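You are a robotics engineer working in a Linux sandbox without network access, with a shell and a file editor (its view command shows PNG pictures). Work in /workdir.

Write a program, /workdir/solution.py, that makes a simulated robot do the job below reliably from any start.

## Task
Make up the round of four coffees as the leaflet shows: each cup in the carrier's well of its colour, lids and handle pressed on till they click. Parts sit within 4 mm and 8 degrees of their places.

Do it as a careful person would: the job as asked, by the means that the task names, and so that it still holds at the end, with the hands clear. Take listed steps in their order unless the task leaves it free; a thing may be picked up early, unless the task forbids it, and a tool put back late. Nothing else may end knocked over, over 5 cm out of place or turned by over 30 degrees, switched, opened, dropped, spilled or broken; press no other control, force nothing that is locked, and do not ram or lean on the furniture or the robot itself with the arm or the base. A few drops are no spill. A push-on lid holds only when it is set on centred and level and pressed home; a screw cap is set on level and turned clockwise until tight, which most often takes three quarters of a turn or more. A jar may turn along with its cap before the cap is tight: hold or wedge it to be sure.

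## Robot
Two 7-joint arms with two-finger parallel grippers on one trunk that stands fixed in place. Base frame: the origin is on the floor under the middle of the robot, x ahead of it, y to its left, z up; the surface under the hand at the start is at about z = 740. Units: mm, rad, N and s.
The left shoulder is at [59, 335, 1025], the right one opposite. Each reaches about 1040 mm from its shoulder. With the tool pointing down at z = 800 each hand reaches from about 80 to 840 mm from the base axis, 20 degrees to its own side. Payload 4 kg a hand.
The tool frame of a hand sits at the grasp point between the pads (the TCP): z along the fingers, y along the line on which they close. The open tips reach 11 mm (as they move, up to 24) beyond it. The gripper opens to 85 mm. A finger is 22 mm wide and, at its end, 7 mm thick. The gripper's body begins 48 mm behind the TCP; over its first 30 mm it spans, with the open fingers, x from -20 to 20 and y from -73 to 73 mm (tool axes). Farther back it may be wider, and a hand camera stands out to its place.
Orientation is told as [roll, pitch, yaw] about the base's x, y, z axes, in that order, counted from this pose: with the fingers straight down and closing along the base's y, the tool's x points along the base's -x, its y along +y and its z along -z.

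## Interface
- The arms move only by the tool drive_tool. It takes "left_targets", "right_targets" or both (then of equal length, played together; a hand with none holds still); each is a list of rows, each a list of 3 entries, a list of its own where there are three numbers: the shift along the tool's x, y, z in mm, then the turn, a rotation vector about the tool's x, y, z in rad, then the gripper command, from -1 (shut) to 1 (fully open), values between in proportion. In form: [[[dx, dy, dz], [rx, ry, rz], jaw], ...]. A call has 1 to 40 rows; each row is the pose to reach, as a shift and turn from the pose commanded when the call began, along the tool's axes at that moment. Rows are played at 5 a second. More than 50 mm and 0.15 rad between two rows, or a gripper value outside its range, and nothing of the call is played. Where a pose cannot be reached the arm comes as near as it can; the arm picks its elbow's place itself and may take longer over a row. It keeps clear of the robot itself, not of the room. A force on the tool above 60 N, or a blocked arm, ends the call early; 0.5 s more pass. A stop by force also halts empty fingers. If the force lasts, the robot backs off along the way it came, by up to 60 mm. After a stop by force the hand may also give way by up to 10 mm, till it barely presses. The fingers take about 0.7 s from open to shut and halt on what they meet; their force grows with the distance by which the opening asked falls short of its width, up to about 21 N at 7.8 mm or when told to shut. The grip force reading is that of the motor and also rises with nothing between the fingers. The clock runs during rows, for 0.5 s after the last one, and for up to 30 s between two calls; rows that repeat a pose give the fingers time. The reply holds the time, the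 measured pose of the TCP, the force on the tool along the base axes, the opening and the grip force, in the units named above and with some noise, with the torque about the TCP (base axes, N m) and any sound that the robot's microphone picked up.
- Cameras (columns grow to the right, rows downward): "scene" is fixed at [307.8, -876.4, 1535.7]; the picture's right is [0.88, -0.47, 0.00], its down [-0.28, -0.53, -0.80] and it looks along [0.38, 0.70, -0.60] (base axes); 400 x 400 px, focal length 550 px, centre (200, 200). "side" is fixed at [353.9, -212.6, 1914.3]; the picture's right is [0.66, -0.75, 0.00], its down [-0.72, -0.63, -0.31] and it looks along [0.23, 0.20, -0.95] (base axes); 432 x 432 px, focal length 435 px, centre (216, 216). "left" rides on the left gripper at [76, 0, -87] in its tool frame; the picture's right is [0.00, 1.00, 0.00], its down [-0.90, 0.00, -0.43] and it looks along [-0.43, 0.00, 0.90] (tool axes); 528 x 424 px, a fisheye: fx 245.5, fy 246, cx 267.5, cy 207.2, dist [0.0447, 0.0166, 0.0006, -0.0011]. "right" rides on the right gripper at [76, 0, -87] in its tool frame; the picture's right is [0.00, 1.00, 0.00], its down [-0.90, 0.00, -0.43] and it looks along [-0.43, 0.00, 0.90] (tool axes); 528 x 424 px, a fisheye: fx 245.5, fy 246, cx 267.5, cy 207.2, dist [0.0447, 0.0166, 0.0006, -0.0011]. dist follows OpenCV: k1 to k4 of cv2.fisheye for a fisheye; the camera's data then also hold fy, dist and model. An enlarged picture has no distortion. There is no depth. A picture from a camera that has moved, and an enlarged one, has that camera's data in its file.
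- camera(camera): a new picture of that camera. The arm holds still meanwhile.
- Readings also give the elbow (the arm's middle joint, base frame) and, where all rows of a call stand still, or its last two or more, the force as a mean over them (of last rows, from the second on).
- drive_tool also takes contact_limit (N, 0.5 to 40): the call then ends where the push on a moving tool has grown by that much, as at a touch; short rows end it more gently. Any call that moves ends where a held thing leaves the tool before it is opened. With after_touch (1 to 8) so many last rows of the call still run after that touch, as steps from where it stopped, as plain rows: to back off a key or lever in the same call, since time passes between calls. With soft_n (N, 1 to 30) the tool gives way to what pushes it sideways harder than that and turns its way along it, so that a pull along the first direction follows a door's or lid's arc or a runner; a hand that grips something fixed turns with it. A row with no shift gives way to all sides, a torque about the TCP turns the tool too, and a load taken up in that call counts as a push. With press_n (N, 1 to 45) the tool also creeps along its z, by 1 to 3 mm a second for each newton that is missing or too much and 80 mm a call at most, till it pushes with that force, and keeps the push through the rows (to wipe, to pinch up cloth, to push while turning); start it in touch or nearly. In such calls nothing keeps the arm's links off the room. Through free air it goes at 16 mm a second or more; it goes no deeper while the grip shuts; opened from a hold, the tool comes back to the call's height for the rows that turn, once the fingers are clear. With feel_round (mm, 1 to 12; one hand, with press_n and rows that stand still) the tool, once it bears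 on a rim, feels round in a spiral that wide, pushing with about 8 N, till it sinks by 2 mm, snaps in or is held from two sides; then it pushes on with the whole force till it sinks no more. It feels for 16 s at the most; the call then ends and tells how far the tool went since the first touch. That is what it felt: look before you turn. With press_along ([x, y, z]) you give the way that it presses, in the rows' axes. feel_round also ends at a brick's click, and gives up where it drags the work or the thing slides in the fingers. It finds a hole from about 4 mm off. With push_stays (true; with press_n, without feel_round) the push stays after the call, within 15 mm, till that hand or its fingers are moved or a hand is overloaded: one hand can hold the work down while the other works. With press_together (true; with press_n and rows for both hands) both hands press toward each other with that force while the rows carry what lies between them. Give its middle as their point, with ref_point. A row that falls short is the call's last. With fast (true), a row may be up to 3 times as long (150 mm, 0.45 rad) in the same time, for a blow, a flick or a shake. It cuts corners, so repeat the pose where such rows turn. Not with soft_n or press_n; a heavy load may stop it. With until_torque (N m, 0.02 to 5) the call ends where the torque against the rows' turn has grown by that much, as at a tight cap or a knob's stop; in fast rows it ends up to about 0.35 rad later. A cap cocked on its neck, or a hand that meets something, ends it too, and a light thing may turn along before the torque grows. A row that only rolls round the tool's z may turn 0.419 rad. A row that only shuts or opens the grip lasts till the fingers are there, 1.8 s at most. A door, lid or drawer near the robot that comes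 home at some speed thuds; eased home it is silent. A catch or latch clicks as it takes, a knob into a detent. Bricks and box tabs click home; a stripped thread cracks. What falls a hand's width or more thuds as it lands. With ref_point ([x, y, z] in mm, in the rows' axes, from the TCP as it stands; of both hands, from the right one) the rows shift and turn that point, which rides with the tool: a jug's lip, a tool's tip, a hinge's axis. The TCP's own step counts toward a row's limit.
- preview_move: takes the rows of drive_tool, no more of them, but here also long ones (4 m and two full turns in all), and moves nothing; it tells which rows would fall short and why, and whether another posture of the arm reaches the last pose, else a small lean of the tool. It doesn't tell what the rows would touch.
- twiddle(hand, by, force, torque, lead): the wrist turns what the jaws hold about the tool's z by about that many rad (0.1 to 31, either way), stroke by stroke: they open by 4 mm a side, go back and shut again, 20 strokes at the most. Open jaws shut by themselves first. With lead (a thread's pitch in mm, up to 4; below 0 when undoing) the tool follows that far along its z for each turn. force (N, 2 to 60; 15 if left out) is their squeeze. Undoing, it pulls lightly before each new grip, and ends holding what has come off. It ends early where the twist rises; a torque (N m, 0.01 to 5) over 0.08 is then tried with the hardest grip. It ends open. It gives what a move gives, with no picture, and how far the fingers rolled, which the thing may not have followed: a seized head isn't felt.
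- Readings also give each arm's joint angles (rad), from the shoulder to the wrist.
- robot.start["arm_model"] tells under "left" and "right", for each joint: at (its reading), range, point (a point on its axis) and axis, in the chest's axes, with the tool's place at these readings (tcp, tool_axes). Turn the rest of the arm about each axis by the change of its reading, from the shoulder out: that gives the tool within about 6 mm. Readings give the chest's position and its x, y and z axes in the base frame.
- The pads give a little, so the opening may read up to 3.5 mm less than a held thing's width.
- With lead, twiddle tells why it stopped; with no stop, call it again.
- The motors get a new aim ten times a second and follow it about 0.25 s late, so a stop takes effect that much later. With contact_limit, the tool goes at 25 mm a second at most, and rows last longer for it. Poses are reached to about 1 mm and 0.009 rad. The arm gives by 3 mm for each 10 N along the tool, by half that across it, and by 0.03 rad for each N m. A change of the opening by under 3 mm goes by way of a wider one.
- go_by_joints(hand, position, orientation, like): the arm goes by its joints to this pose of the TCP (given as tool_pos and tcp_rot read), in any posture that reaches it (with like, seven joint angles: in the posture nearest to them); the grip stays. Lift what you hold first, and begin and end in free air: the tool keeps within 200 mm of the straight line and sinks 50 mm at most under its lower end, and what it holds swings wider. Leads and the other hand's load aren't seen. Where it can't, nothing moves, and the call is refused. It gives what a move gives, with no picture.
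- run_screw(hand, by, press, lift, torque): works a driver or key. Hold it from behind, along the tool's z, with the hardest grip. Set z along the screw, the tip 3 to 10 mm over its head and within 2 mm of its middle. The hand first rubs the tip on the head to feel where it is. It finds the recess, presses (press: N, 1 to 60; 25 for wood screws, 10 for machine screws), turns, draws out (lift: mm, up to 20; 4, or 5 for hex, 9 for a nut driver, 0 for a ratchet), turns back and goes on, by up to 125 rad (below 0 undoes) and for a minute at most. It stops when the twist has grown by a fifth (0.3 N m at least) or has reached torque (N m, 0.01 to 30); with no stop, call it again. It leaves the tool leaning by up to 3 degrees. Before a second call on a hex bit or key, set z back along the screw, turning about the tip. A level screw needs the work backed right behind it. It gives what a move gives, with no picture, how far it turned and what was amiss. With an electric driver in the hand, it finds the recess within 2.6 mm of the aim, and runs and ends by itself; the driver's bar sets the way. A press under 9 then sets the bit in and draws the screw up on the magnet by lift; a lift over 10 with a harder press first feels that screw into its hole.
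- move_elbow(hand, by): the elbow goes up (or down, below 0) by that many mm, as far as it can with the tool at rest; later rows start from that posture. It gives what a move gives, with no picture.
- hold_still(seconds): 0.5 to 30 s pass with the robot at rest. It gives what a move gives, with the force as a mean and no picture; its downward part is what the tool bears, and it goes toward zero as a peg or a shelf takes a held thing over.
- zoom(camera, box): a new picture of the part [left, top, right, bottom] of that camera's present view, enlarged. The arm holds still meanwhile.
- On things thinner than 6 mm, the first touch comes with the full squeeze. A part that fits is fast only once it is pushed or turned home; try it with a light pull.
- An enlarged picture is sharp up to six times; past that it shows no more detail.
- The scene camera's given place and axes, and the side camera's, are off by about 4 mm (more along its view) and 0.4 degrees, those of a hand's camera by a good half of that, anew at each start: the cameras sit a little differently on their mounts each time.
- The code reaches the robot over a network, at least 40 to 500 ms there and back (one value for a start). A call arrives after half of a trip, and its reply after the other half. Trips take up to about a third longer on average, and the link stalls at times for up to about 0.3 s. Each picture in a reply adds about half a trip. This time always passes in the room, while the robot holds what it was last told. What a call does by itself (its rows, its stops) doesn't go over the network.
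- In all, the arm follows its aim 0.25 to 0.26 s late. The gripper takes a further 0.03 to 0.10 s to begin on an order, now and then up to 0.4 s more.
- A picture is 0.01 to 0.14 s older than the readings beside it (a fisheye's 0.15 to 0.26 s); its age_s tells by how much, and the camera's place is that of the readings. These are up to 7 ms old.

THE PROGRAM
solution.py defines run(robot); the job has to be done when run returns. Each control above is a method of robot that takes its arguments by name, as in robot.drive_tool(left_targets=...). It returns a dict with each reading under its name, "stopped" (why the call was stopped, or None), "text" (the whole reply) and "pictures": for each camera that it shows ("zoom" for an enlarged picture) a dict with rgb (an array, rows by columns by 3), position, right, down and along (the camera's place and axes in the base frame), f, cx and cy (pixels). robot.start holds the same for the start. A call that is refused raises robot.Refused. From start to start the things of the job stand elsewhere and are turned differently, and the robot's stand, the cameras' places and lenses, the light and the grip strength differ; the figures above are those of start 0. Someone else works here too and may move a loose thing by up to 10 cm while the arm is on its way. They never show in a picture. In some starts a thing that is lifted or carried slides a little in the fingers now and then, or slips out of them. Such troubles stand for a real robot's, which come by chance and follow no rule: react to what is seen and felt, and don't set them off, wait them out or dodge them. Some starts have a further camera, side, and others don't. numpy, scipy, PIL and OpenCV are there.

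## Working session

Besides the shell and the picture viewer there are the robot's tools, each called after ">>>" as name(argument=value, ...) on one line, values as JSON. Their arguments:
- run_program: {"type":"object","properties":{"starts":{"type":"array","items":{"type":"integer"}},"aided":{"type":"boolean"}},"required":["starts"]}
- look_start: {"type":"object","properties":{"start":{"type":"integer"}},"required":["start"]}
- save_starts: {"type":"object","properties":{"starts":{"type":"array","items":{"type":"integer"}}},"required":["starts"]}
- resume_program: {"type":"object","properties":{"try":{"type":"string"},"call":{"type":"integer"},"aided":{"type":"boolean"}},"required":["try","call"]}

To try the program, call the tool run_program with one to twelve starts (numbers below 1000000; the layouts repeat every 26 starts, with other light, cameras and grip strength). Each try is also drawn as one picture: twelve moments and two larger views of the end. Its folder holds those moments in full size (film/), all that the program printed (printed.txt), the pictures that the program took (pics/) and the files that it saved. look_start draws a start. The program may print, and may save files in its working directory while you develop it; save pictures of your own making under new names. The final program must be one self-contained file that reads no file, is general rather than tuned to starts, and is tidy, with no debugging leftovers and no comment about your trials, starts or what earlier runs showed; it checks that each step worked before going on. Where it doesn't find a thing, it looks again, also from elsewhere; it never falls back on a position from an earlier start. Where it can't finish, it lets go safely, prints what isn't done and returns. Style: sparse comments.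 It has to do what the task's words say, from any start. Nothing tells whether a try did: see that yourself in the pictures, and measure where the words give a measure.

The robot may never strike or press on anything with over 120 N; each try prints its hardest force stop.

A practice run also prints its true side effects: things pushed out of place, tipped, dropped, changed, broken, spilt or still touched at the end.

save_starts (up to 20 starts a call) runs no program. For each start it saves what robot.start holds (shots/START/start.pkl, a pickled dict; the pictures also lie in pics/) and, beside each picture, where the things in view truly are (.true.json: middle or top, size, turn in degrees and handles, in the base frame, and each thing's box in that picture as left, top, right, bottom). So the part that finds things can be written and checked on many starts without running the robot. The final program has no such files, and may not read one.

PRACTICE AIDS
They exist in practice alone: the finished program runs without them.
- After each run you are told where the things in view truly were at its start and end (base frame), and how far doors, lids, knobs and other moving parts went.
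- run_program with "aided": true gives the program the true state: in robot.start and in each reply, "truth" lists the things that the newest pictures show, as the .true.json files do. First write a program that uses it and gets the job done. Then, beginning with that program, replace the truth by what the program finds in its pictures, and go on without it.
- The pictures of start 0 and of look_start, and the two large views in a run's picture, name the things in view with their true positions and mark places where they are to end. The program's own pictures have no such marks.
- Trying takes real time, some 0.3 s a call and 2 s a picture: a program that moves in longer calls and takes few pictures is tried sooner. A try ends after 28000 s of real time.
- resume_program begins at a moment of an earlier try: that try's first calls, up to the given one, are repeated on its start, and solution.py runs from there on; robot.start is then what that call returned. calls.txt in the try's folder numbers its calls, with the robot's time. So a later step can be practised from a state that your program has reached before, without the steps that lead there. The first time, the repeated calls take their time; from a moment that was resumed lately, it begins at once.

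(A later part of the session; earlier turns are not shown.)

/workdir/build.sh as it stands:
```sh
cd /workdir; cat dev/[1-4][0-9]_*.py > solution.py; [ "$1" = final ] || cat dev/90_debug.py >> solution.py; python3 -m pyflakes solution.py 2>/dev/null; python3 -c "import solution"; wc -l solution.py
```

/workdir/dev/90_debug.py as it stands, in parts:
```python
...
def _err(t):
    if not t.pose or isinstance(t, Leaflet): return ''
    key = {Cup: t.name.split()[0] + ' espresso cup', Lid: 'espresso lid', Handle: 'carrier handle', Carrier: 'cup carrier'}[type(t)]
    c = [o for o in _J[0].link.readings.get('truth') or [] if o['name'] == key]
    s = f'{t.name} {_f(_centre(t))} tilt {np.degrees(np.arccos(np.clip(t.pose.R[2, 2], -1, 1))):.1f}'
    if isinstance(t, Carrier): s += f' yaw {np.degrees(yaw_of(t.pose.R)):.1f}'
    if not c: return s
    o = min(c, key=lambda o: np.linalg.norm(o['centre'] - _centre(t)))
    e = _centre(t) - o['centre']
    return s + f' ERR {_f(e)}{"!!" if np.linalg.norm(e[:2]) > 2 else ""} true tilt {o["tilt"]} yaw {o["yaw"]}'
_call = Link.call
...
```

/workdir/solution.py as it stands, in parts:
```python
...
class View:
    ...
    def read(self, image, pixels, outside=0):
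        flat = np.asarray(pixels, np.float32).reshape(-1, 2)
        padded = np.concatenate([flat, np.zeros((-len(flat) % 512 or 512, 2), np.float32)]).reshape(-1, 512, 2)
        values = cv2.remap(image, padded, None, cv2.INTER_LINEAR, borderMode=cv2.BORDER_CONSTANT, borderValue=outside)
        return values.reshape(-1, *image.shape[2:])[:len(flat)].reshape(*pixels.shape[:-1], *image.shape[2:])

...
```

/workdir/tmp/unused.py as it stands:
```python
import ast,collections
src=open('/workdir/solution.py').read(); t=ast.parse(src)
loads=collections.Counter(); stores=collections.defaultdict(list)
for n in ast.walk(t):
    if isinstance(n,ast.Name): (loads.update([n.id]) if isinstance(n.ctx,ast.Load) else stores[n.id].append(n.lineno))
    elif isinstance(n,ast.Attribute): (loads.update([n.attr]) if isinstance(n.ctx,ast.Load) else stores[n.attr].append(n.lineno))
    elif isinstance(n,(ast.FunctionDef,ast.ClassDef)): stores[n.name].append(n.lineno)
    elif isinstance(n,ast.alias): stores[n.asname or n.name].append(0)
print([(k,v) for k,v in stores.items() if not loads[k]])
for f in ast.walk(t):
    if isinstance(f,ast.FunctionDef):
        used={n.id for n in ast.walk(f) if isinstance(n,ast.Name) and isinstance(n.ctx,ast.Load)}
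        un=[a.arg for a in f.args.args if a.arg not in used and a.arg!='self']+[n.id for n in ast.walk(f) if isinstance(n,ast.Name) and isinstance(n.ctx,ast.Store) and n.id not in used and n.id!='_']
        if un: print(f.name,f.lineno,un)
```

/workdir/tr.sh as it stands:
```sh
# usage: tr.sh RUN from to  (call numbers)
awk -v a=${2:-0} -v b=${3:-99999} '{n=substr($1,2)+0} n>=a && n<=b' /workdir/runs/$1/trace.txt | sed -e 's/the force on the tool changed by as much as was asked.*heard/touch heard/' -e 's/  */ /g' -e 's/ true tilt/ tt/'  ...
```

>>> run_program(starts=[78,79,80,81,83,84,85,86,87,88,89,90], aided=true)

```text
start 78: the program ran to its end; ended at 549 s after 374 calls; force stops 0; side effects: none; picture: runs/059_start78/film.png
truly, at the start (base frame, mm): cup carrier middle [672.0, 1.0, 755.0], turned -91.0 degrees; red espresso cup middle [800.0, 215.0, 767.0], turned -83.0 degrees; green espresso cup middle [601.0, 141.0, 767.0], turned -72.0 degrees; blue espresso cup middle [501.0, 34.0, 767.0], turned 42.0 degrees; yellow espresso cup middle [635.0, 320.0, 785.0], turned 62.0 degrees; espresso lid middle [772.0, -179.0, 748.0], turned -179.0 degrees; espresso lid middle [638.0, -220.0, 748.0], turned -32.0 degrees; espresso lid middle [748.0, -403.0, 748.0], turned -131.0 degrees; espresso lid middle [915.0, -269.0, 748.0], turned 106.0 degrees; carrier handle middle [488.0, -196.0, 748.0], turned 17.0 degrees
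truly, at the end (base frame, mm): cup carrier middle [671.0, 0.0, 755.0], turned -91.0 degrees; red espresso cup middle [718.0, 45.0, 774.0], turned -96.0 degrees; green espresso cup middle [716.0, -46.0, 774.0], turned -53.0 degrees; blue espresso cup middle [625.0, 46.0, 774.0], turned 53.0 degrees; yellow espresso cup middle [624.0, -46.0, 774.0], turned 34.0 degrees; espresso lid middle [625.0, 46.0, 803.0], turned -157.0 degrees; espresso lid middle [716.0, -46.0, 803.0], turned -21.0 degrees; espresso lid middle [624.0, -46.0, 803.0], turned -96.0 degrees; espresso lid middle [718.0, 45.0, 803.0], turned 152.0 degrees; carrier handle middle [671.0, 0.0, 811.0], turned 89.0 degrees; ring burr middle [575.0, -825.0, 751.0], turned -90.0 degrees
The round is made up.

start 79: the program ran to its end; ended at 583 s after 381 calls; force stops 0; side effects: none; picture: runs/059_start79/film.png
truly, at the start (base frame, mm): cup carrier middle [647.0, -42.0, 755.0], turned -70.0 degrees; red espresso cup middle [583.0, 150.0, 785.0], turned 171.0 degrees; green espresso cup middle [474.0, 59.0, 767.0], turned -165.0 degrees; blue espresso cup middle [481.0, 229.0, 767.0], turned -135.0 degrees; yellow espresso cup middle [600.0, 272.0, 785.0], turned -166.0 degrees; espresso lid middle [488.0, -341.0, 748.0], turned -77.0 degrees; espresso lid middle [735.0, -299.0, 748.0], turned -17.0 degrees; espresso lid middle [613.0, -252.0, 748.0], turned -139.0 degrees; espresso lid middle [869.0, -303.0, 748.0], turned 164.0 degrees; carrier handle middle [440.0, -135.0, 748.0], turned 38.0 degrees
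truly, at the end (base frame, mm): cup carrier middle [647.0, -42.0, 755.0], turned -70.0 degrees; red espresso cup middle [673.0, 16.0, 774.0], turned 159.0 degrees; green espresso cup middle [705.0, -70.0, 774.0], turned 172.0 degrees; blue espresso cup middle [587.0, -14.0, 774.0], turned -156.0 degrees; yellow espresso cup middle [620.0, -101.0, 774.0], turned -173.0 degrees; espresso lid middle [673.0, 16.0, 803.0], turned -44.0 degrees; espresso lid middle [620.0, -101.0, 803.0], turned 6.0 degrees; espresso lid middle [587.0, -14.0, 803.0], turned -116.0 degrees; espresso lid middle [705.0, -70.0, 803.0], turned -163.0 degrees; carrier handle middle [647.0, -42.0, 811.0], turned 110.0 degrees
The round is made up.

start 80: the program ran to its end; ended at 547 s after 411 calls; force stops 0; side effects: none; picture: runs/059_start80/film.png
truly, at the start (base frame, mm): cup carrier middle [598.0, 7.0, 755.0], turned -90.0 degrees; red espresso cup middle [479.0, 148.0, 767.0], turned -17.0 degrees; green espresso cup middle [744.0, 101.0, 767.0], turned 105.0 degrees; blue espresso cup middle [437.0, 16.0, 767.0], turned -154.0 degrees; yellow espresso cup middle [506.0, 399.0, 767.0], turned 178.0 degrees; espresso lid middle [788.0, -326.0, 748.0], turned 104.0 degrees; espresso lid middle [530.0, -361.0, 748.0], turned -2.0 degrees; espresso lid middle [741.0, -131.0, 748.0], turned 175.0 degrees; espresso lid middle [613.0, -188.0, 748.0], turned 141.0 degrees; carrier handle middle [445.0, -182.0, 748.0], turned -22.0 degrees
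truly, at the end (base frame, mm): cup carrier middle [596.0, 6.0, 755.0], turned -90.0 degrees; red espresso cup middle [643.0, 53.0, 774.0], turned -27.0 degrees; green espresso cup middle [643.0, -38.0, 774.0], turned 93.0 degrees; blue espresso cup middle [549.0, 51.0, 774.0], turned -145.0 degrees; yellow espresso cup middle [550.0, -41.0, 774.0], turned 134.0 degrees; espresso lid middle [550.0, -41.0, 803.0], turned 136.0 degrees; espresso lid middle [643.0, 53.0, 803.0], turned 33.0 degrees; espresso lid middle [643.0, -38.0, 803.0], turned 179.0 degrees; espresso lid middle [549.0, 51.0, 803.0], turned 163.0 degrees; carrier handle middle [596.0, 6.0, 811.0], turned 91.0 degrees; ring burr middle [525.0, -825.0, 751.0], turned -90.0 degrees
Trying again: the lid is not where it was.
Trying again: there was nothing under the lid.
The round is made up.

start 81: the program ran to its end; ended at 545 s after 410 calls; force stops 0; side effects: none; picture: runs/059_start81/film.png
truly, at the start (base frame, mm): cup carrier middle [689.0, -89.0, 755.0], turned -96.0 degrees; red espresso cup middle [467.0, 206.0, 767.0], turned 43.0 degrees; green espresso cup middle [540.0, -83.0, 767.0], turned -67.0 degrees; blue espresso cup middle [487.0, 57.0, 767.0], turned -39.0 degrees; yellow espresso cup middle [740.0, 234.0, 767.0], turned -24.0 degrees; espresso lid middle [551.0, 14.0, 748.0], turned -6.0 degrees; espresso lid middle [702.0, -289.0, 748.0], turned -42.0 degrees; espresso lid middle [458.0, -132.0, 748.0], turned -114.0 degrees; espresso lid middle [675.0, -396.0, 748.0], turned -49.0 degrees; carrier handle middle [441.0, -281.0, 748.0], turned -12.0 degrees
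truly, at the end (base frame, mm): cup carrier middle [689.0, -89.0, 755.0], turned -96.0 degrees; red espresso cup middle [738.0, -49.0, 774.0], turned 11.0 degrees; green espresso cup middle [730.0, -138.0, 774.0], turned -80.0 degrees; blue espresso cup middle [647.0, -39.0, 774.0], turned -55.0 degrees; yellow espresso cup middle [637.0, -131.0, 774.0], turned -59.0 degrees; espresso lid middle [730.0, -138.0, 803.0], turned -29.0 degrees; espresso lid middle [637.0, -131.0, 803.0], turned -31.0 degrees; espresso lid middle [738.0, -49.0, 803.0], turned -80.0 degrees; espresso lid middle [647.0, -39.0, 803.0], turned -16.0 degrees; carrier handle middle [689.0, -89.0, 811.0], turned 84.0 degrees
Trying again: the handle slipped out.
The round is made up.

start 83: the program ran to its end; ended at 606 s after 381 calls; force stops 0; side effects: none; picture: runs/059_start83/film.png
truly, at the start (base frame, mm): cup carrier middle [534.0, -96.0, 755.0], turned -14.0 degrees; red espresso cup middle [559.0, 178.0, 785.0], turned -157.0 degrees; green espresso cup middle [508.0, 312.0, 767.0], turned -155.0 degrees; blue espresso cup middle [656.0, 166.0, 785.0], turned 90.0 degrees; yellow espresso cup middle [666.0, 248.0, 785.0], turned -153.0 degrees; espresso lid middle [700.0, -189.0, 748.0], turned -19.0 degrees; espresso lid middle [626.0, -408.0, 748.0], turned 17.0 degrees; espresso lid middle [704.0, -29.0, 748.0], turned -162.0 degrees; espresso lid middle [634.0, -283.0, 748.0], turned 162.0 degrees; carrier handle middle [478.0, -315.0, 748.0], turned -22.0 degrees
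truly, at the end (base frame, mm): cup carrier middle [534.0, -95.0, 755.0], turned -14.0 degrees; red espresso cup middle [501.0, -41.0, 774.0], turned -169.0 degrees; green espresso cup middle [591.0, -61.0, 774.0], turned 174.0 degrees; blue espresso cup middle [477.0, -128.0, 774.0], turned 51.0 degrees; yellow espresso cup middle [569.0, -151.0, 774.0], turned 179.0 degrees; espresso lid middle [477.0, -128.0, 803.0], turned -2.0 degrees; espresso lid middle [501.0, -41.0, 803.0], turned 60.0 degrees; espresso lid middle [569.0, -151.0, 803.0], turned -169.0 degrees; espresso lid middle [591.0, -61.0, 803.0], turned -175.0 degrees; carrier handle middle [534.0, -95.0, 811.0], turned -13.0 degrees
Trying again: the lid has moved.
The round is made up.

start 84: the program ran to its end; ended at 522 s after 389 calls; force stops 0; side effects: none; picture: runs/059_start84/film.png
truly, at the start (base frame, mm): cup carrier middle [665.0, 10.0, 755.0], turned -90.0 degrees; red espresso cup middle [804.0, 66.0, 767.0], turned -132.0 degrees; green espresso cup middle [492.0, 121.0, 767.0], turned -56.0 degrees; blue espresso cup middle [545.0, 294.0, 767.0], turned 95.0 degrees; yellow espresso cup middle [646.0, 322.0, 785.0], turned 33.0 degrees; espresso lid middle [499.0, -37.0, 748.0], turned -73.0 degrees; espresso lid middle [509.0, -329.0, 748.0], turned 32.0 degrees; espresso lid middle [673.0, -207.0, 748.0], turned -9.0 degrees; espresso lid middle [934.0, -261.0, 748.0], turned -168.0 degrees; carrier handle middle [551.0, -184.0, 748.0], turned 13.0 degrees
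truly, at the end (base frame, mm): cup carrier middle [665.0, 10.0, 755.0], turned -90.0 degrees; red espresso cup middle [712.0, 55.0, 774.0], turned -114.0 degrees; green espresso cup middle [710.0, -36.0, 774.0], turned -80.0 degrees; blue espresso cup middle [619.0, 56.0, 774.0], turned 64.0 degrees; yellow espresso cup middle [618.0, -37.0, 774.0], turned 8.0 degrees; espresso lid middle [710.0, -36.0, 803.0], turned -72.0 degrees; espresso lid middle [618.0, -37.0, 803.0], turned 54.0 degrees; espresso lid middle [619.0, 56.0, 803.0], turned 11.0 degrees; espresso lid middle [712.0, 55.0, 803.0], turned -125.0 degrees; carrier handle middle [665.0, 10.0, 811.0], turned 90.0 degrees; ring burr middle [575.0, -825.0, 751.0], turned -90.0 degrees
The round is made up.

start 85: the program ran to its end; ended at 539 s after 397 calls; force stops 0; side effects: none; picture: runs/059_start85/film.png
truly, at the start (base frame, mm): cup carrier middle [623.0, -9.0, 755.0], turned -91.0 degrees; red espresso cup middle [616.0, 148.0, 785.0], turned -20.0 degrees; green espresso cup middle [616.0, 247.0, 785.0], turned 2.0 degrees; blue espresso cup middle [693.0, -181.0, 767.0], turned 176.0 degrees; yellow espresso cup middle [516.0, 220.0, 767.0], turned -148.0 degrees; espresso lid middle [599.0, -416.0, 748.0], turned 25.0 degrees; espresso lid middle [886.0, -335.0, 748.0], turned -171.0 degrees; espresso lid middle [645.0, -261.0, 748.0], turned 50.0 degrees; espresso lid middle [704.0, -356.0, 748.0], turned -55.0 degrees; carrier handle middle [508.0, -190.0, 748.0], turned -36.0 degrees; leaflet middle [925.0, 77.0, 873.0], turned -92.0 degrees
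truly, at the end (base frame, mm): cup carrier middle [623.0, -9.0, 755.0], turned -91.0 degrees; red espresso cup middle [668.0, 37.0, 774.0], turned -29.0 degrees; green espresso cup middle [668.0, -54.0, 774.0], turned -20.0 degrees; blue espresso cup middle [576.0, 37.0, 774.0], turned -165.0 degrees; yellow espresso cup middle [576.0, -53.0, 774.0], turned -171.0 degrees; espresso lid middle [668.0, -54.0, 803.0], turned 59.0 degrees; espresso lid middle [668.0, 37.0, 803.0], turned -172.0 degrees; espresso lid middle [576.0, 37.0, 803.0], turned 72.0 degrees; espresso lid middle [576.0, -53.0, 803.0], turned -21.0 degrees; carrier handle middle [623.0, -9.0, 811.0], turned 89.0 degrees
The round is made up.

start 86: the program ran to its end; ended at 515 s after 375 calls; force stops 0; side effects: none; picture: runs/059_start86/film.png
truly, at the start (base frame, mm): cup carrier middle [634.0, -56.0, 755.0], turned -89.0 degrees; red espresso cup middle [480.0, -99.0, 767.0], turned 88.0 degrees; green espresso cup middle [478.0, 50.0, 767.0], turned -4.0 degrees; blue espresso cup middle [685.0, 105.0, 767.0], turned 133.0 degrees; yellow espresso cup middle [548.0, 208.0, 785.0], turned -52.0 degrees; espresso lid middle [748.0, 98.0, 748.0], turned -167.0 degrees; espresso lid middle [803.0, -338.0, 748.0], turned -154.0 degrees; espresso lid middle [686.0, -201.0, 748.0], turned -133.0 degrees; espresso lid middle [603.0, -347.0, 748.0], turned 165.0 degrees; carrier handle middle [528.0, -226.0, 748.0], turned -8.0 degrees
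truly, at the end (base frame, mm): cup carrier middle [635.0, -56.0, 755.0], turned -89.0 degrees; red espresso cup middle [679.0, -10.0, 774.0], turned 78.0 degrees; green espresso cup middle [681.0, -102.0, 774.0], turned -28.0 degrees; blue espresso cup middle [589.0, -11.0, 774.0], turned 136.0 degrees; yellow espresso cup middle [590.0, -103.0, 774.0], turned -78.0 degrees; espresso lid middle [589.0, -11.0, 803.0], turned -177.0 degrees; espresso lid middle [590.0, -103.0, 803.0], turned -135.0 degrees; espresso lid middle [681.0, -102.0, 803.0], turned -123.0 degrees; espresso lid middle [679.0, -10.0, 803.0], turned -162.0 degrees; carrier handle middle [635.0, -56.0, 811.0], turned 92.0 degrees
The round is made up.

start 87: the program ran to its end; ended at 625 s after 387 calls; force stops 0; side effects: none; picture: runs/059_start87/film.png
truly, at the start (base frame, mm): cup carrier middle [597.0, -109.0, 755.0], turned -91.0 degrees; red espresso cup middle [480.0, 28.0, 767.0], turned 118.0 degrees; green espresso cup middle [555.0, 239.0, 785.0], turned -13.0 degrees; blue espresso cup middle [671.0, 60.0, 767.0], turned -37.0 degrees; yellow espresso cup middle [700.0, 311.0, 767.0], turned -144.0 degrees; espresso lid middle [661.0, -453.0, 748.0], turned 65.0 degrees; espresso lid middle [461.0, -457.0, 748.0], turned -24.0 degrees; espresso lid middle [744.0, -96.0, 748.0], turned 10.0 degrees; espresso lid middle [722.0, -297.0, 748.0], turned -55.0 degrees; carrier handle middle [600.0, -316.0, 748.0], turned -4.0 degrees
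truly, at the end (base frame, mm): cup carrier middle [597.0, -108.0, 755.0], turned -91.0 degrees; red espresso cup middle [644.0, -62.0, 774.0], turned 118.0 degrees; green espresso cup middle [642.0, -154.0, 774.0], turned 0.0 degrees; blue espresso cup middle [552.0, -61.0, 774.0], turned -48.0 degrees; yellow espresso cup middle [551.0, -154.0, 774.0], turned 172.0 degrees; espresso lid middle [644.0, -62.0, 803.0], turned 98.0 degrees; espresso lid middle [551.0, -154.0, 803.0], turned 10.0 degrees; espresso lid middle [552.0, -61.0, 803.0], turned 21.0 degrees; espresso lid middle [642.0, -154.0, 803.0], turned -43.0 degrees; carrier handle middle [597.0, -108.0, 811.0], turned 89.0 degrees
The round is made up.

start 88: the program ran to its end; ended at 611 s after 371 calls; force stops 0; side effects: none; picture: runs/059_start88/film.png
truly, at the start (base frame, mm): cup carrier middle [526.0, 40.0, 755.0], turned 98.0 degrees; red espresso cup middle [575.0, 185.0, 767.0], turned 88.0 degrees; green espresso cup middle [536.0, 404.0, 785.0], turned 177.0 degrees; blue espresso cup middle [450.0, 201.0, 767.0], turned 37.0 degrees; yellow espresso cup middle [628.0, 293.0, 785.0], turned 52.0 degrees; espresso lid middle [812.0, -294.0, 748.0], turned 3.0 degrees; espresso lid middle [671.0, -307.0, 748.0], turned -38.0 degrees; espresso lid middle [713.0, -14.0, 748.0], turned 71.0 degrees; espresso lid middle [671.0, -192.0, 748.0], turned 73.0 degrees; carrier handle middle [497.0, -155.0, 748.0], turned -5.0 degrees
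truly, at the end (base frame, mm): cup carrier middle [526.0, 40.0, 755.0], turned 98.0 degrees; red espresso cup middle [487.0, -11.0, 774.0], turned 78.0 degrees; green espresso cup middle [474.0, 80.0, 774.0], turned 142.0 degrees; blue espresso cup middle [577.0, 1.0, 774.0], turned 27.0 degrees; yellow espresso cup middle [565.0, 92.0, 774.0], turned 31.0 degrees; espresso lid middle [565.0, 92.0, 803.0], turned 38.0 degrees; espresso lid middle [487.0, -11.0, 803.0], turned -3.0 degrees; espresso lid middle [577.0, 1.0, 803.0], turned 82.0 degrees; espresso lid middle [474.0, 80.0, 803.0], turned 107.0 degrees; carrier handle middle [526.0, 40.0, 811.0], turned 98.0 degrees; ring burr middle [525.0, -775.0, 751.0], turned -90.0 degrees
The round is made up.

start 89: the program ran to its end; ended at 586 s after 393 calls; force stops 0; side effects: none; picture: runs/059_start89/film.png
truly, at the start (base frame, mm): cup carrier middle [605.0, 7.0, 755.0], turned -153.0 degrees; red espresso cup middle [640.0, 200.0, 785.0], turned 104.0 degrees; green espresso cup middle [713.0, 338.0, 785.0], turned -50.0 degrees; blue espresso cup middle [566.0, 403.0, 767.0], turned 131.0 degrees; yellow espresso cup middle [530.0, 259.0, 767.0], turned -127.0 degrees; espresso lid middle [688.0, -159.0, 748.0], turned -173.0 degrees; espresso lid middle [760.0, -243.0, 748.0], turned 98.0 degrees; espresso lid middle [620.0, -377.0, 748.0], turned 30.0 degrees; espresso lid middle [856.0, -371.0, 748.0], turned 125.0 degrees; carrier handle middle [491.0, -197.0, 748.0], turned 24.0 degrees
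truly, at the end (base frame, mm): cup carrier middle [605.0, 7.0, 755.0], turned -153.0 degrees; red espresso cup middle [668.0, -13.0, 774.0], turned 95.0 degrees; green espresso cup middle [585.0, -56.0, 774.0], turned -82.0 degrees; blue espresso cup middle [626.0, 68.0, 774.0], turned 98.0 degrees; yellow espresso cup middle [543.0, 27.0, 774.0], turned -148.0 degrees; espresso lid middle [543.0, 27.0, 803.0], turned -151.0 degrees; espresso lid middle [668.0, -13.0, 803.0], turned 121.0 degrees; espresso lid middle [585.0, -56.0, 803.0], turned 65.0 degrees; espresso lid middle [626.0, 68.0, 803.0], turned 159.0 degrees; carrier handle middle [605.0, 7.0, 811.0], turned 27.0 degrees
The round is made up.

start 90: the program ran to its end; ended at 588 s after 427 calls; force stops 0; side effects: none; picture: runs/059_start90/film.png
truly, at the start (base frame, mm): cup carrier middle [414.0, -53.0, 755.0], turned -152.0 degrees; red espresso cup middle [666.0, 302.0, 785.0], turned 174.0 degrees; green espresso cup middle [764.0, 288.0, 767.0], turned -135.0 degrees; blue espresso cup middle [676.0, 221.0, 785.0], turned 122.0 degrees; yellow espresso cup middle [456.0, 149.0, 767.0], turned 98.0 degrees; espresso lid middle [652.0, -3.0, 748.0], turned -53.0 degrees; espresso lid middle [888.0, -313.0, 748.0], turned -74.0 degrees; espresso lid middle [533.0, -301.0, 748.0], turned 173.0 degrees; espresso lid middle [653.0, -404.0, 748.0], turned 93.0 degrees; carrier handle middle [662.0, -278.0, 748.0], turned 12.0 degrees; leaflet middle [889.0, -29.0, 873.0], turned -83.0 degrees
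truly, at the end (base frame, mm): cup carrier middle [414.0, -53.0, 755.0], turned -152.0 degrees; red espresso cup middle [475.0, -72.0, 774.0], turned 131.0 degrees; green espresso cup middle [393.0, -115.0, 774.0], turned -178.0 degrees; blue espresso cup middle [432.0, 9.0, 774.0], turned 87.0 degrees; yellow espresso cup middle [352.0, -33.0, 774.0], turned 75.0 degrees; espresso lid middle [352.0, -33.0, 803.0], turned -42.0 degrees; espresso lid middle [432.0, 9.0, 803.0], turned 4.0 degrees; espresso lid middle [393.0, -115.0, 803.0], turned -145.0 degrees; espresso lid middle [475.0, -72.0, 803.0], turned 127.0 degrees; carrier handle middle [414.0, -53.0, 811.0], turned 28.0 degrees
Trying again: the lid has moved.
The round is made up.
```

```bash
cd /workdir && f() { sed -e 's/the force on the tool changed by as much as was asked.*heard/touch heard/' -e 's/  */ /g' -e 's/ true tilt/ tt/' | cut -c1-150; }; grep -B22 -A22 "nothing under" runs/059_start80/trace.txt | grep -v "seated" | f; for r in 059_start83 059_start90 054_start75 053_start24; do echo $r; grep -B4 "SETBACK the lid has" runs/$r/trace.txt | f; done; grep -B12 "SETBACK" runs/054_start103/trace.txt | f
```

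```text
[233 316s] == cover cpu 28
[236 321s] at right (733 -372 850) yaw (-146) tilt (0) j (-0.2 1.1 -0.4 0.7 0.4 1.4 0.5)
[238 322s] pic 44 right
[238 322s] measure True sup 0.99/103 lid (732.7 -372.0 747.8) tilt 0.0 ERR (0.7 -0.0 -0.2) tt 0 yaw 105.0
[238 322s] measure True sup 0.77/86 lid (613.3 -188.8 747.8) tilt 0.0 ERR (0.3 -0.8 -0.2) tt 0 yaw 141.0
[242 330s] pic 45 right
[242 330s] measure True sup 1.00/95 lid (732.6 -371.9 747.8) tilt 0.0 ERR (0.6 0.1 -0.2) tt 0 yaw 105.0
[248 336s] jaw 0 -> 57.4 grip 29.6 (732.9 -371.3 760.2) F (0.2 0.1 0.1)
[251 341s] pic 46 right
[251 341s] hold sup 1.00/72 (-0.6 -0.2 12.2) open 57.4 lid (732.7 -371.3 841.2) tilt 0.0 ERR (0.7 0.7 0.2) tt 0 yaw 105.0
[253 344s] at right (532 -90 855) yaw (-113) tilt (0) j (0.1 0.8 -0.6 1.5 0.5 1.0 0.3)
[255 346s] pic 47 right
[255 346s] hold sup 1.00/62 (-0.7 -0.1 11.9) open 57.4 lid (531.4 -91.0 841.8) tilt 0.3 ERR (0.4 -0.0 -0.2) tt 0 yaw 139.0
[255 346s] measure True sup 0.67/233 carrier (597.2 6.4 755.5) tilt 0.0 yaw -89.7 ERR (-0.8 -0.6 0.5) tt 0 yaw -90.0
[257 348s] at right (552 -39 855) yaw (-113) tilt (0) j (0.2 0.9 -0.6 1.3 0.5 1.1 0.3)
[261 352s] pic 48 right
[261 352s] hold sup 0.17/0 (-0.7 -0.1 11.9) open 56.4 lid (550.8 -40.3 816.5) tilt 0.3 ERR (-0.2 0.7 -6.5) tt 1 yaw 135.0
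[261 352s] stayed True
[267 360s] SETBACK there was nothing under the lid
[269 363s] == cover cpu 31
[271 364s] at right (531 -90 855) yaw (-113) tilt (0) j (0.1 0.8 -0.6 1.5 0.5 1.0 0.4)
[273 366s] pic 49 right
[273 366s] hold sup 1.00/52 (-0.1 -0.1 1.6) open 56.4 lid (530.2 -90.8 851.8) tilt 0.1 ERR (0.2 1.2 -0.2) tt 1 yaw 135.0
[273 366s] measure True sup 0.62/229 carrier (597.4 6.8 755.5) tilt 0.0 yaw -89.6 ERR (-0.6 -0.2 0.5) tt 0 yaw -90.0
[275 368s] at right (551 -41 855) yaw (-113) tilt (0) j (0.2 0.9 -0.6 1.3 0.5 1.1 0.3)
[279 373s] pic 50 right
[279 373s] hold sup 0.85/0 (-0.1 -0.1 1.6) open 56.4 lid (550.7 -41.0 816.3) tilt 0.1 ERR (0.7 1.0 0.3) tt 1 yaw 135.0
[279 373s] stayed True
[285 379s] drive_tool stopped: stopped in row 6 (right hand): touch heard: None (551.4 -39.5 806.1) F (0.8 0.2 0.7) open 56.4
[285 379s] inserted (0.0 1.1 2.2)
[286 380s] drive_tool stopped: stopped in row 7 (right hand): touch heard: snap (552.0 -39.0 804.6) F (-0.3 0.2 3.9) open 56.4
[287 382s] pressed True (552.0 -39.0 804.6) F (-0.1 -0.7 2.6)
[288 383s] jaw 70.0 -> 70.4 grip 0.0 (552.5 -39.9 804.6) F (0.0 0.0 -0.1)
[288 383s] == cover cpu 33
[291 389s] at right (613 -189 850) yaw (135) tilt (0) j (0.2 0.8 -0.1 1.3 0.1 1.0 -1.1)
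[293 390s] pic 51 right
[293 390s] measure True sup 1.00/103 lid (612.9 -188.1 747.8) tilt 0.0 ERR (-0.1 -0.1 -0.2) tt 0 yaw 141.0
059_start83
[193 312s] measure False sup 0.00/93 lid (626.4 -408.0 747.8) tilt 0.0 ERR (-46.6 49.0 -0.2)!! tt 0 yaw 14.0
[193 312s] measure False sup 0.00/93 lid (626.4 -408.0 747.8) tilt 0.0 ERR (-46.6 49.0 -0.2)!! tt 0 yaw 14.0
[193 312s] measure True sup 0.94/99 lid (672.6 -457.4 747.8) tilt 0.0 ERR (-0.4 -0.4 -0.2) tt 0 yaw 14.0
[193 312s] find lid True (672.6 -457.4 747.8)
[193 312s] SETBACK the lid has moved
059_start90
[329 455s] measure False sup 0.02/99 lid (533.0 -300.9 747.8) tilt 0.0 ERR (-8.0 94.1 -0.2)!! tt 0 yaw 169.0
[329 455s] measure False sup 0.07/91 lid (533.0 -300.9 747.8) tilt 0.0 ERR (-8.0 94.1 -0.2)!! tt 0 yaw 169.0
[329 455s] measure True sup 1.00/81 lid (541.6 -394.9 747.8) tilt 0.0 ERR (0.6 0.1 -0.2) tt 0 yaw 169.0
[329 455s] find lid True (541.6 -394.9 747.8)
[329 455s] SETBACK the lid has moved
054_start75
[208 344s] measure 0 sup 0.04/86 lid (769.6 -373.8 747.8) tilt 0.0 ERR (32.6 77.2 -0.2)!! tt 0 yaw -111.0
[208 344s] measure 0 sup 0.05/84 lid (769.6 -373.8 747.8) tilt 0.0 ERR (32.6 77.2 -0.2)!! tt 0 yaw -111.0
[208 344s] measure 0.9759036144460734 sup 0.98/83 lid (736.8 -450.9 747.8) tilt 0.0 ERR (-0.2 0.1 -0.2) tt 0 yaw -111.0
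[208 344s] find lid True (736.8 -450.9 747.8)
[208 344s] SETBACK the lid has moved
053_start24
[197 265s] measure 0 sup 0.00/93 lid (674.1 -459.9 747.8) tilt 0.0 ERR (-50.9 32.1 -0.2)!! tt 0 yaw 158.0
[197 265s] measure 0 sup 0.11/77 lid (674.1 -459.9 747.8) tilt 0.0 ERR (-50.9 32.1 -0.2)!! tt 0 yaw 158.0
[197 265s] measure 0.9999999999902912 sup 0.84/101 lid (724.7 -493.5 747.8) tilt 0.0 ERR (-0.3 -1.5 -0.2) tt 0 yaw 158.0
[197 265s] find lid True (724.7 -493.5 747.8)
[197 265s] SETBACK the lid has moved
[74 122s] hold sup 0.91/43 (1.5 -0.2 -15.5) open 51.5 red cup (726.1 126.1 781.3) tilt 0.7 ERR (1.1 -0.9 1.3) tt 0 yaw -24.0
[74 122s] stayed True
[75 124s] jaw 66.0 -> 67.0 grip 0.1 (726.8 126.6 792.9) F (0.2 -0.5 -0.1)
[78 127s] pic 15 left
[78 127s] measure 0.8967026299278057 sup 0.89/497 carrier (683.9 78.7 755.5) tilt 0.0 yaw -87.0 ERR (0.9 -0.3 0.5) tt 0 yaw -87.0
[78 127s] measure 0.9064431481422054 sup 0.90/111 red cup (726.7 128.3 773.5) tilt 0.0 ERR (0.7 0.3 -0.5) tt 0 yaw -21.0
[78 127s] == serve green cup cpu 19
[80 130s] at left (634 379 851) yaw (180) tilt (9) j (0.1 0.7 0.3 1.5 -0.3 0.8 0.3)
[82 132s] pic 16 left
[82 132s] measure 0 sup 0.34/126 green cup (632.1 378.7 767.0) tilt 0.0 ERR (7.1 8.7 -18.0)!! tt 0 yaw -166.0
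[82 132s] measure 0 sup 0.32/126 green cup (632.1 378.7 767.0) tilt 0.0 ERR (7.1 8.7 -18.0)!! tt 0 yaw -166.0
[82 132s] find green cup False 
[82 132s] SETBACK the green cup is not where it was
```

```bash
cd /workdir && sh build.sh final && python3 tmp/unused.py; awk 'length>120' solution.py; python3 -c "import ast;ast.parse(open('solution.py').read())"; grep -n "#\|open(\|truth\|pickle\|print(" solution.py | cut -c1-160; diff bak/solution_051.py solution.py; cp solution.py bak/solution_060.py
```

```text
1625 solution.py
[('run', [1614]), ('_', [267, 891, 1078, 1142, 795, 1511])]
perches 482 ['scene']
merges_with 486 ['other']
278:# Hue, its spread and the saturation from which a colour counts.
534:    # High on the pads the rim is held securely; the fingertips then land on the well just before the cup does.
851:            # Its outline is faint beside its shadow and also fits other straight edges, so its shades count too.
937:        # The freer a fit is, the more clearly it has to be the better one.
1588:                print(f'Trying again: {setback}.')
1619:        print(f'Giving up: {setback}.')
1625:    print(f'Not done: {"; ".join(undone)}.' if undone else 'The round is made up.')
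567c567
<     ENTRY, SEATED, DEPTH, TOUCH, NUDGES = 6.0, 4.0, -6.0, 2.5, 5
---
>     ENTRY, SEATED, DEPTH, TOUCH, NUDGES = 6.0, 2.7, -6.0, 2.5, 5
846c846
<     def measure(self, thing, view, reach=6):
---
>     def measure(self, thing, view, reach=6, new_place=False):
849,853c849,858
<         if merit(best) < thing.LEAST_SUPPORT:
<             return False
<         self.put(thing, best.pose)
<         thing.sure = True
<         return True
---
>         there = merit(best) >= thing.LEAST_SUPPORT
>         if thing is self.handle:
>             # Its outline is faint beside its shadow and also fits other straight edges, so its shades count too.
>             likeness = np.prod([rate(probes, pick(best.pose, None), [view]) for probes in thing.turned_marks])
>             alike = best.count > 70 and best.support + 0.5 * likeness > 0.92
>             there = there and alike if new_place else there or alike
>         if there:
>             self.put(thing, best.pose)
>             thing.sure = True
>         return there
889c894
<             if any(self.exposure(thing, view) > 0.25 and self.measure(thing, view, reach) for view in clearest):
---
>             if any(self.exposure(thing, view) > 0.25 and self.measure(thing, view, reach, True) for view in clearest):
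1283a1289,1295
>     def review(self):
>         """Seeks anew all that is thought to be on the table round the carrier."""
>         loose = self.scene.others(self.scene.carrier, *self.scene.riders)
>         for thing in loose:
>             thing.sure = False
>         self.search(loose, LOOKOUTS, 3)
> 
1330c1342,1347
<         arm, grip = self.planner.choose_grip(self.arms, thing, seat, self.active)
---
>         try:
>             arm, grip = self.planner.choose_grip(self.arms, thing, seat, self.active)
>         except Setback:
>             self.planner.grudges.append((thing, thing.pose))
>             self.review()
>             raise
1337c1354
<         self.sight(arm, thing, 6)
---
>         self.sight(arm, thing, 8)
1390,1391c1407,1408
<     def insert(self, arm, tool):
<         """Lowers the load into its seat; where it lands on the seat's rim, tries a little to the side."""
---
>     def try_seat(self, arm, tool, nudge):
>         """Lowers the load a little to the side of the tool pose. Tells how high over that pose it stops."""
1392a1410,1420
>         arm.settle(shifted(tool, spin(yaw_of(tool.R)) @ [*nudge, thing.ENTRY + 5]), arm.hold.p)
>         touched = arm.feel((thing.DEPTH - thing.ENTRY - 5) * UP, thing.TOUCH, 2.5)
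>         if arm.lost_load:
>             raise Setback(f'the {thing.name} slipped out')
>         if not touched and thing.DEPTH < 0:
>             raise Setback(f'there was nothing under the {thing.name}')
>         return arm.pose.p[2] - tool.p[2]
> 
>     def insert(self, arm, tool):
>         """Lowers the load into its seat; where it stops high, seeks the spot nearby where it sinks deepest."""
>         thing, heights = arm.load, []
1394,1400c1422,1423
<             arm.settle(shifted(tool, spin(yaw_of(tool.R)) @ [*nudge, thing.ENTRY + 5]), arm.hold.p)
<             touched = arm.feel((thing.DEPTH - thing.ENTRY - 5) * UP, thing.TOUCH, 2.5)
<             if arm.lost_load:
<                 raise Setback(f'the {thing.name} slipped out')
<             if arm.pose.p[2] - tool.p[2] < thing.SEATED:
<                 if not touched and thing.DEPTH < 0:
<                     raise Setback(f'there was nothing under the {thing.name}')
---
>             heights.append(self.try_seat(arm, tool, nudge))
>             if heights[-1] < thing.SEATED:
1403c1426,1428
<         raise Setback(f'the {thing.name} did not go into its place')
---
>         highest = thing.SEATED + 1.5
>         if min(heights) > highest or self.try_seat(arm, tool, NUDGES[np.argmin(heights)]) > highest:
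>             raise Setback(f'the {thing.name} did not go into its place')
1490a1516,1525
>     def press_lid(self, arm, clicks):
>         """A lid may click only as the push eases; the cup then hangs on it and is set down again."""
>         if self.press(arm, (18, 26, 34), clicks):
>             return True
>         arm.move(shifted(arm.pose, 16 * UP), 3)
>         self.link.call('hold_still', seconds=1)
>         if self.link.clicks > clicks:
>             arm.feel(-22 * UP, 8, 2.5)
>         return self.link.clicks > clicks
> 
1503c1538
<         if not self.press(arm, (18, 26, 34), clicks):
---
>         if not self.press_lid(arm, clicks):
```

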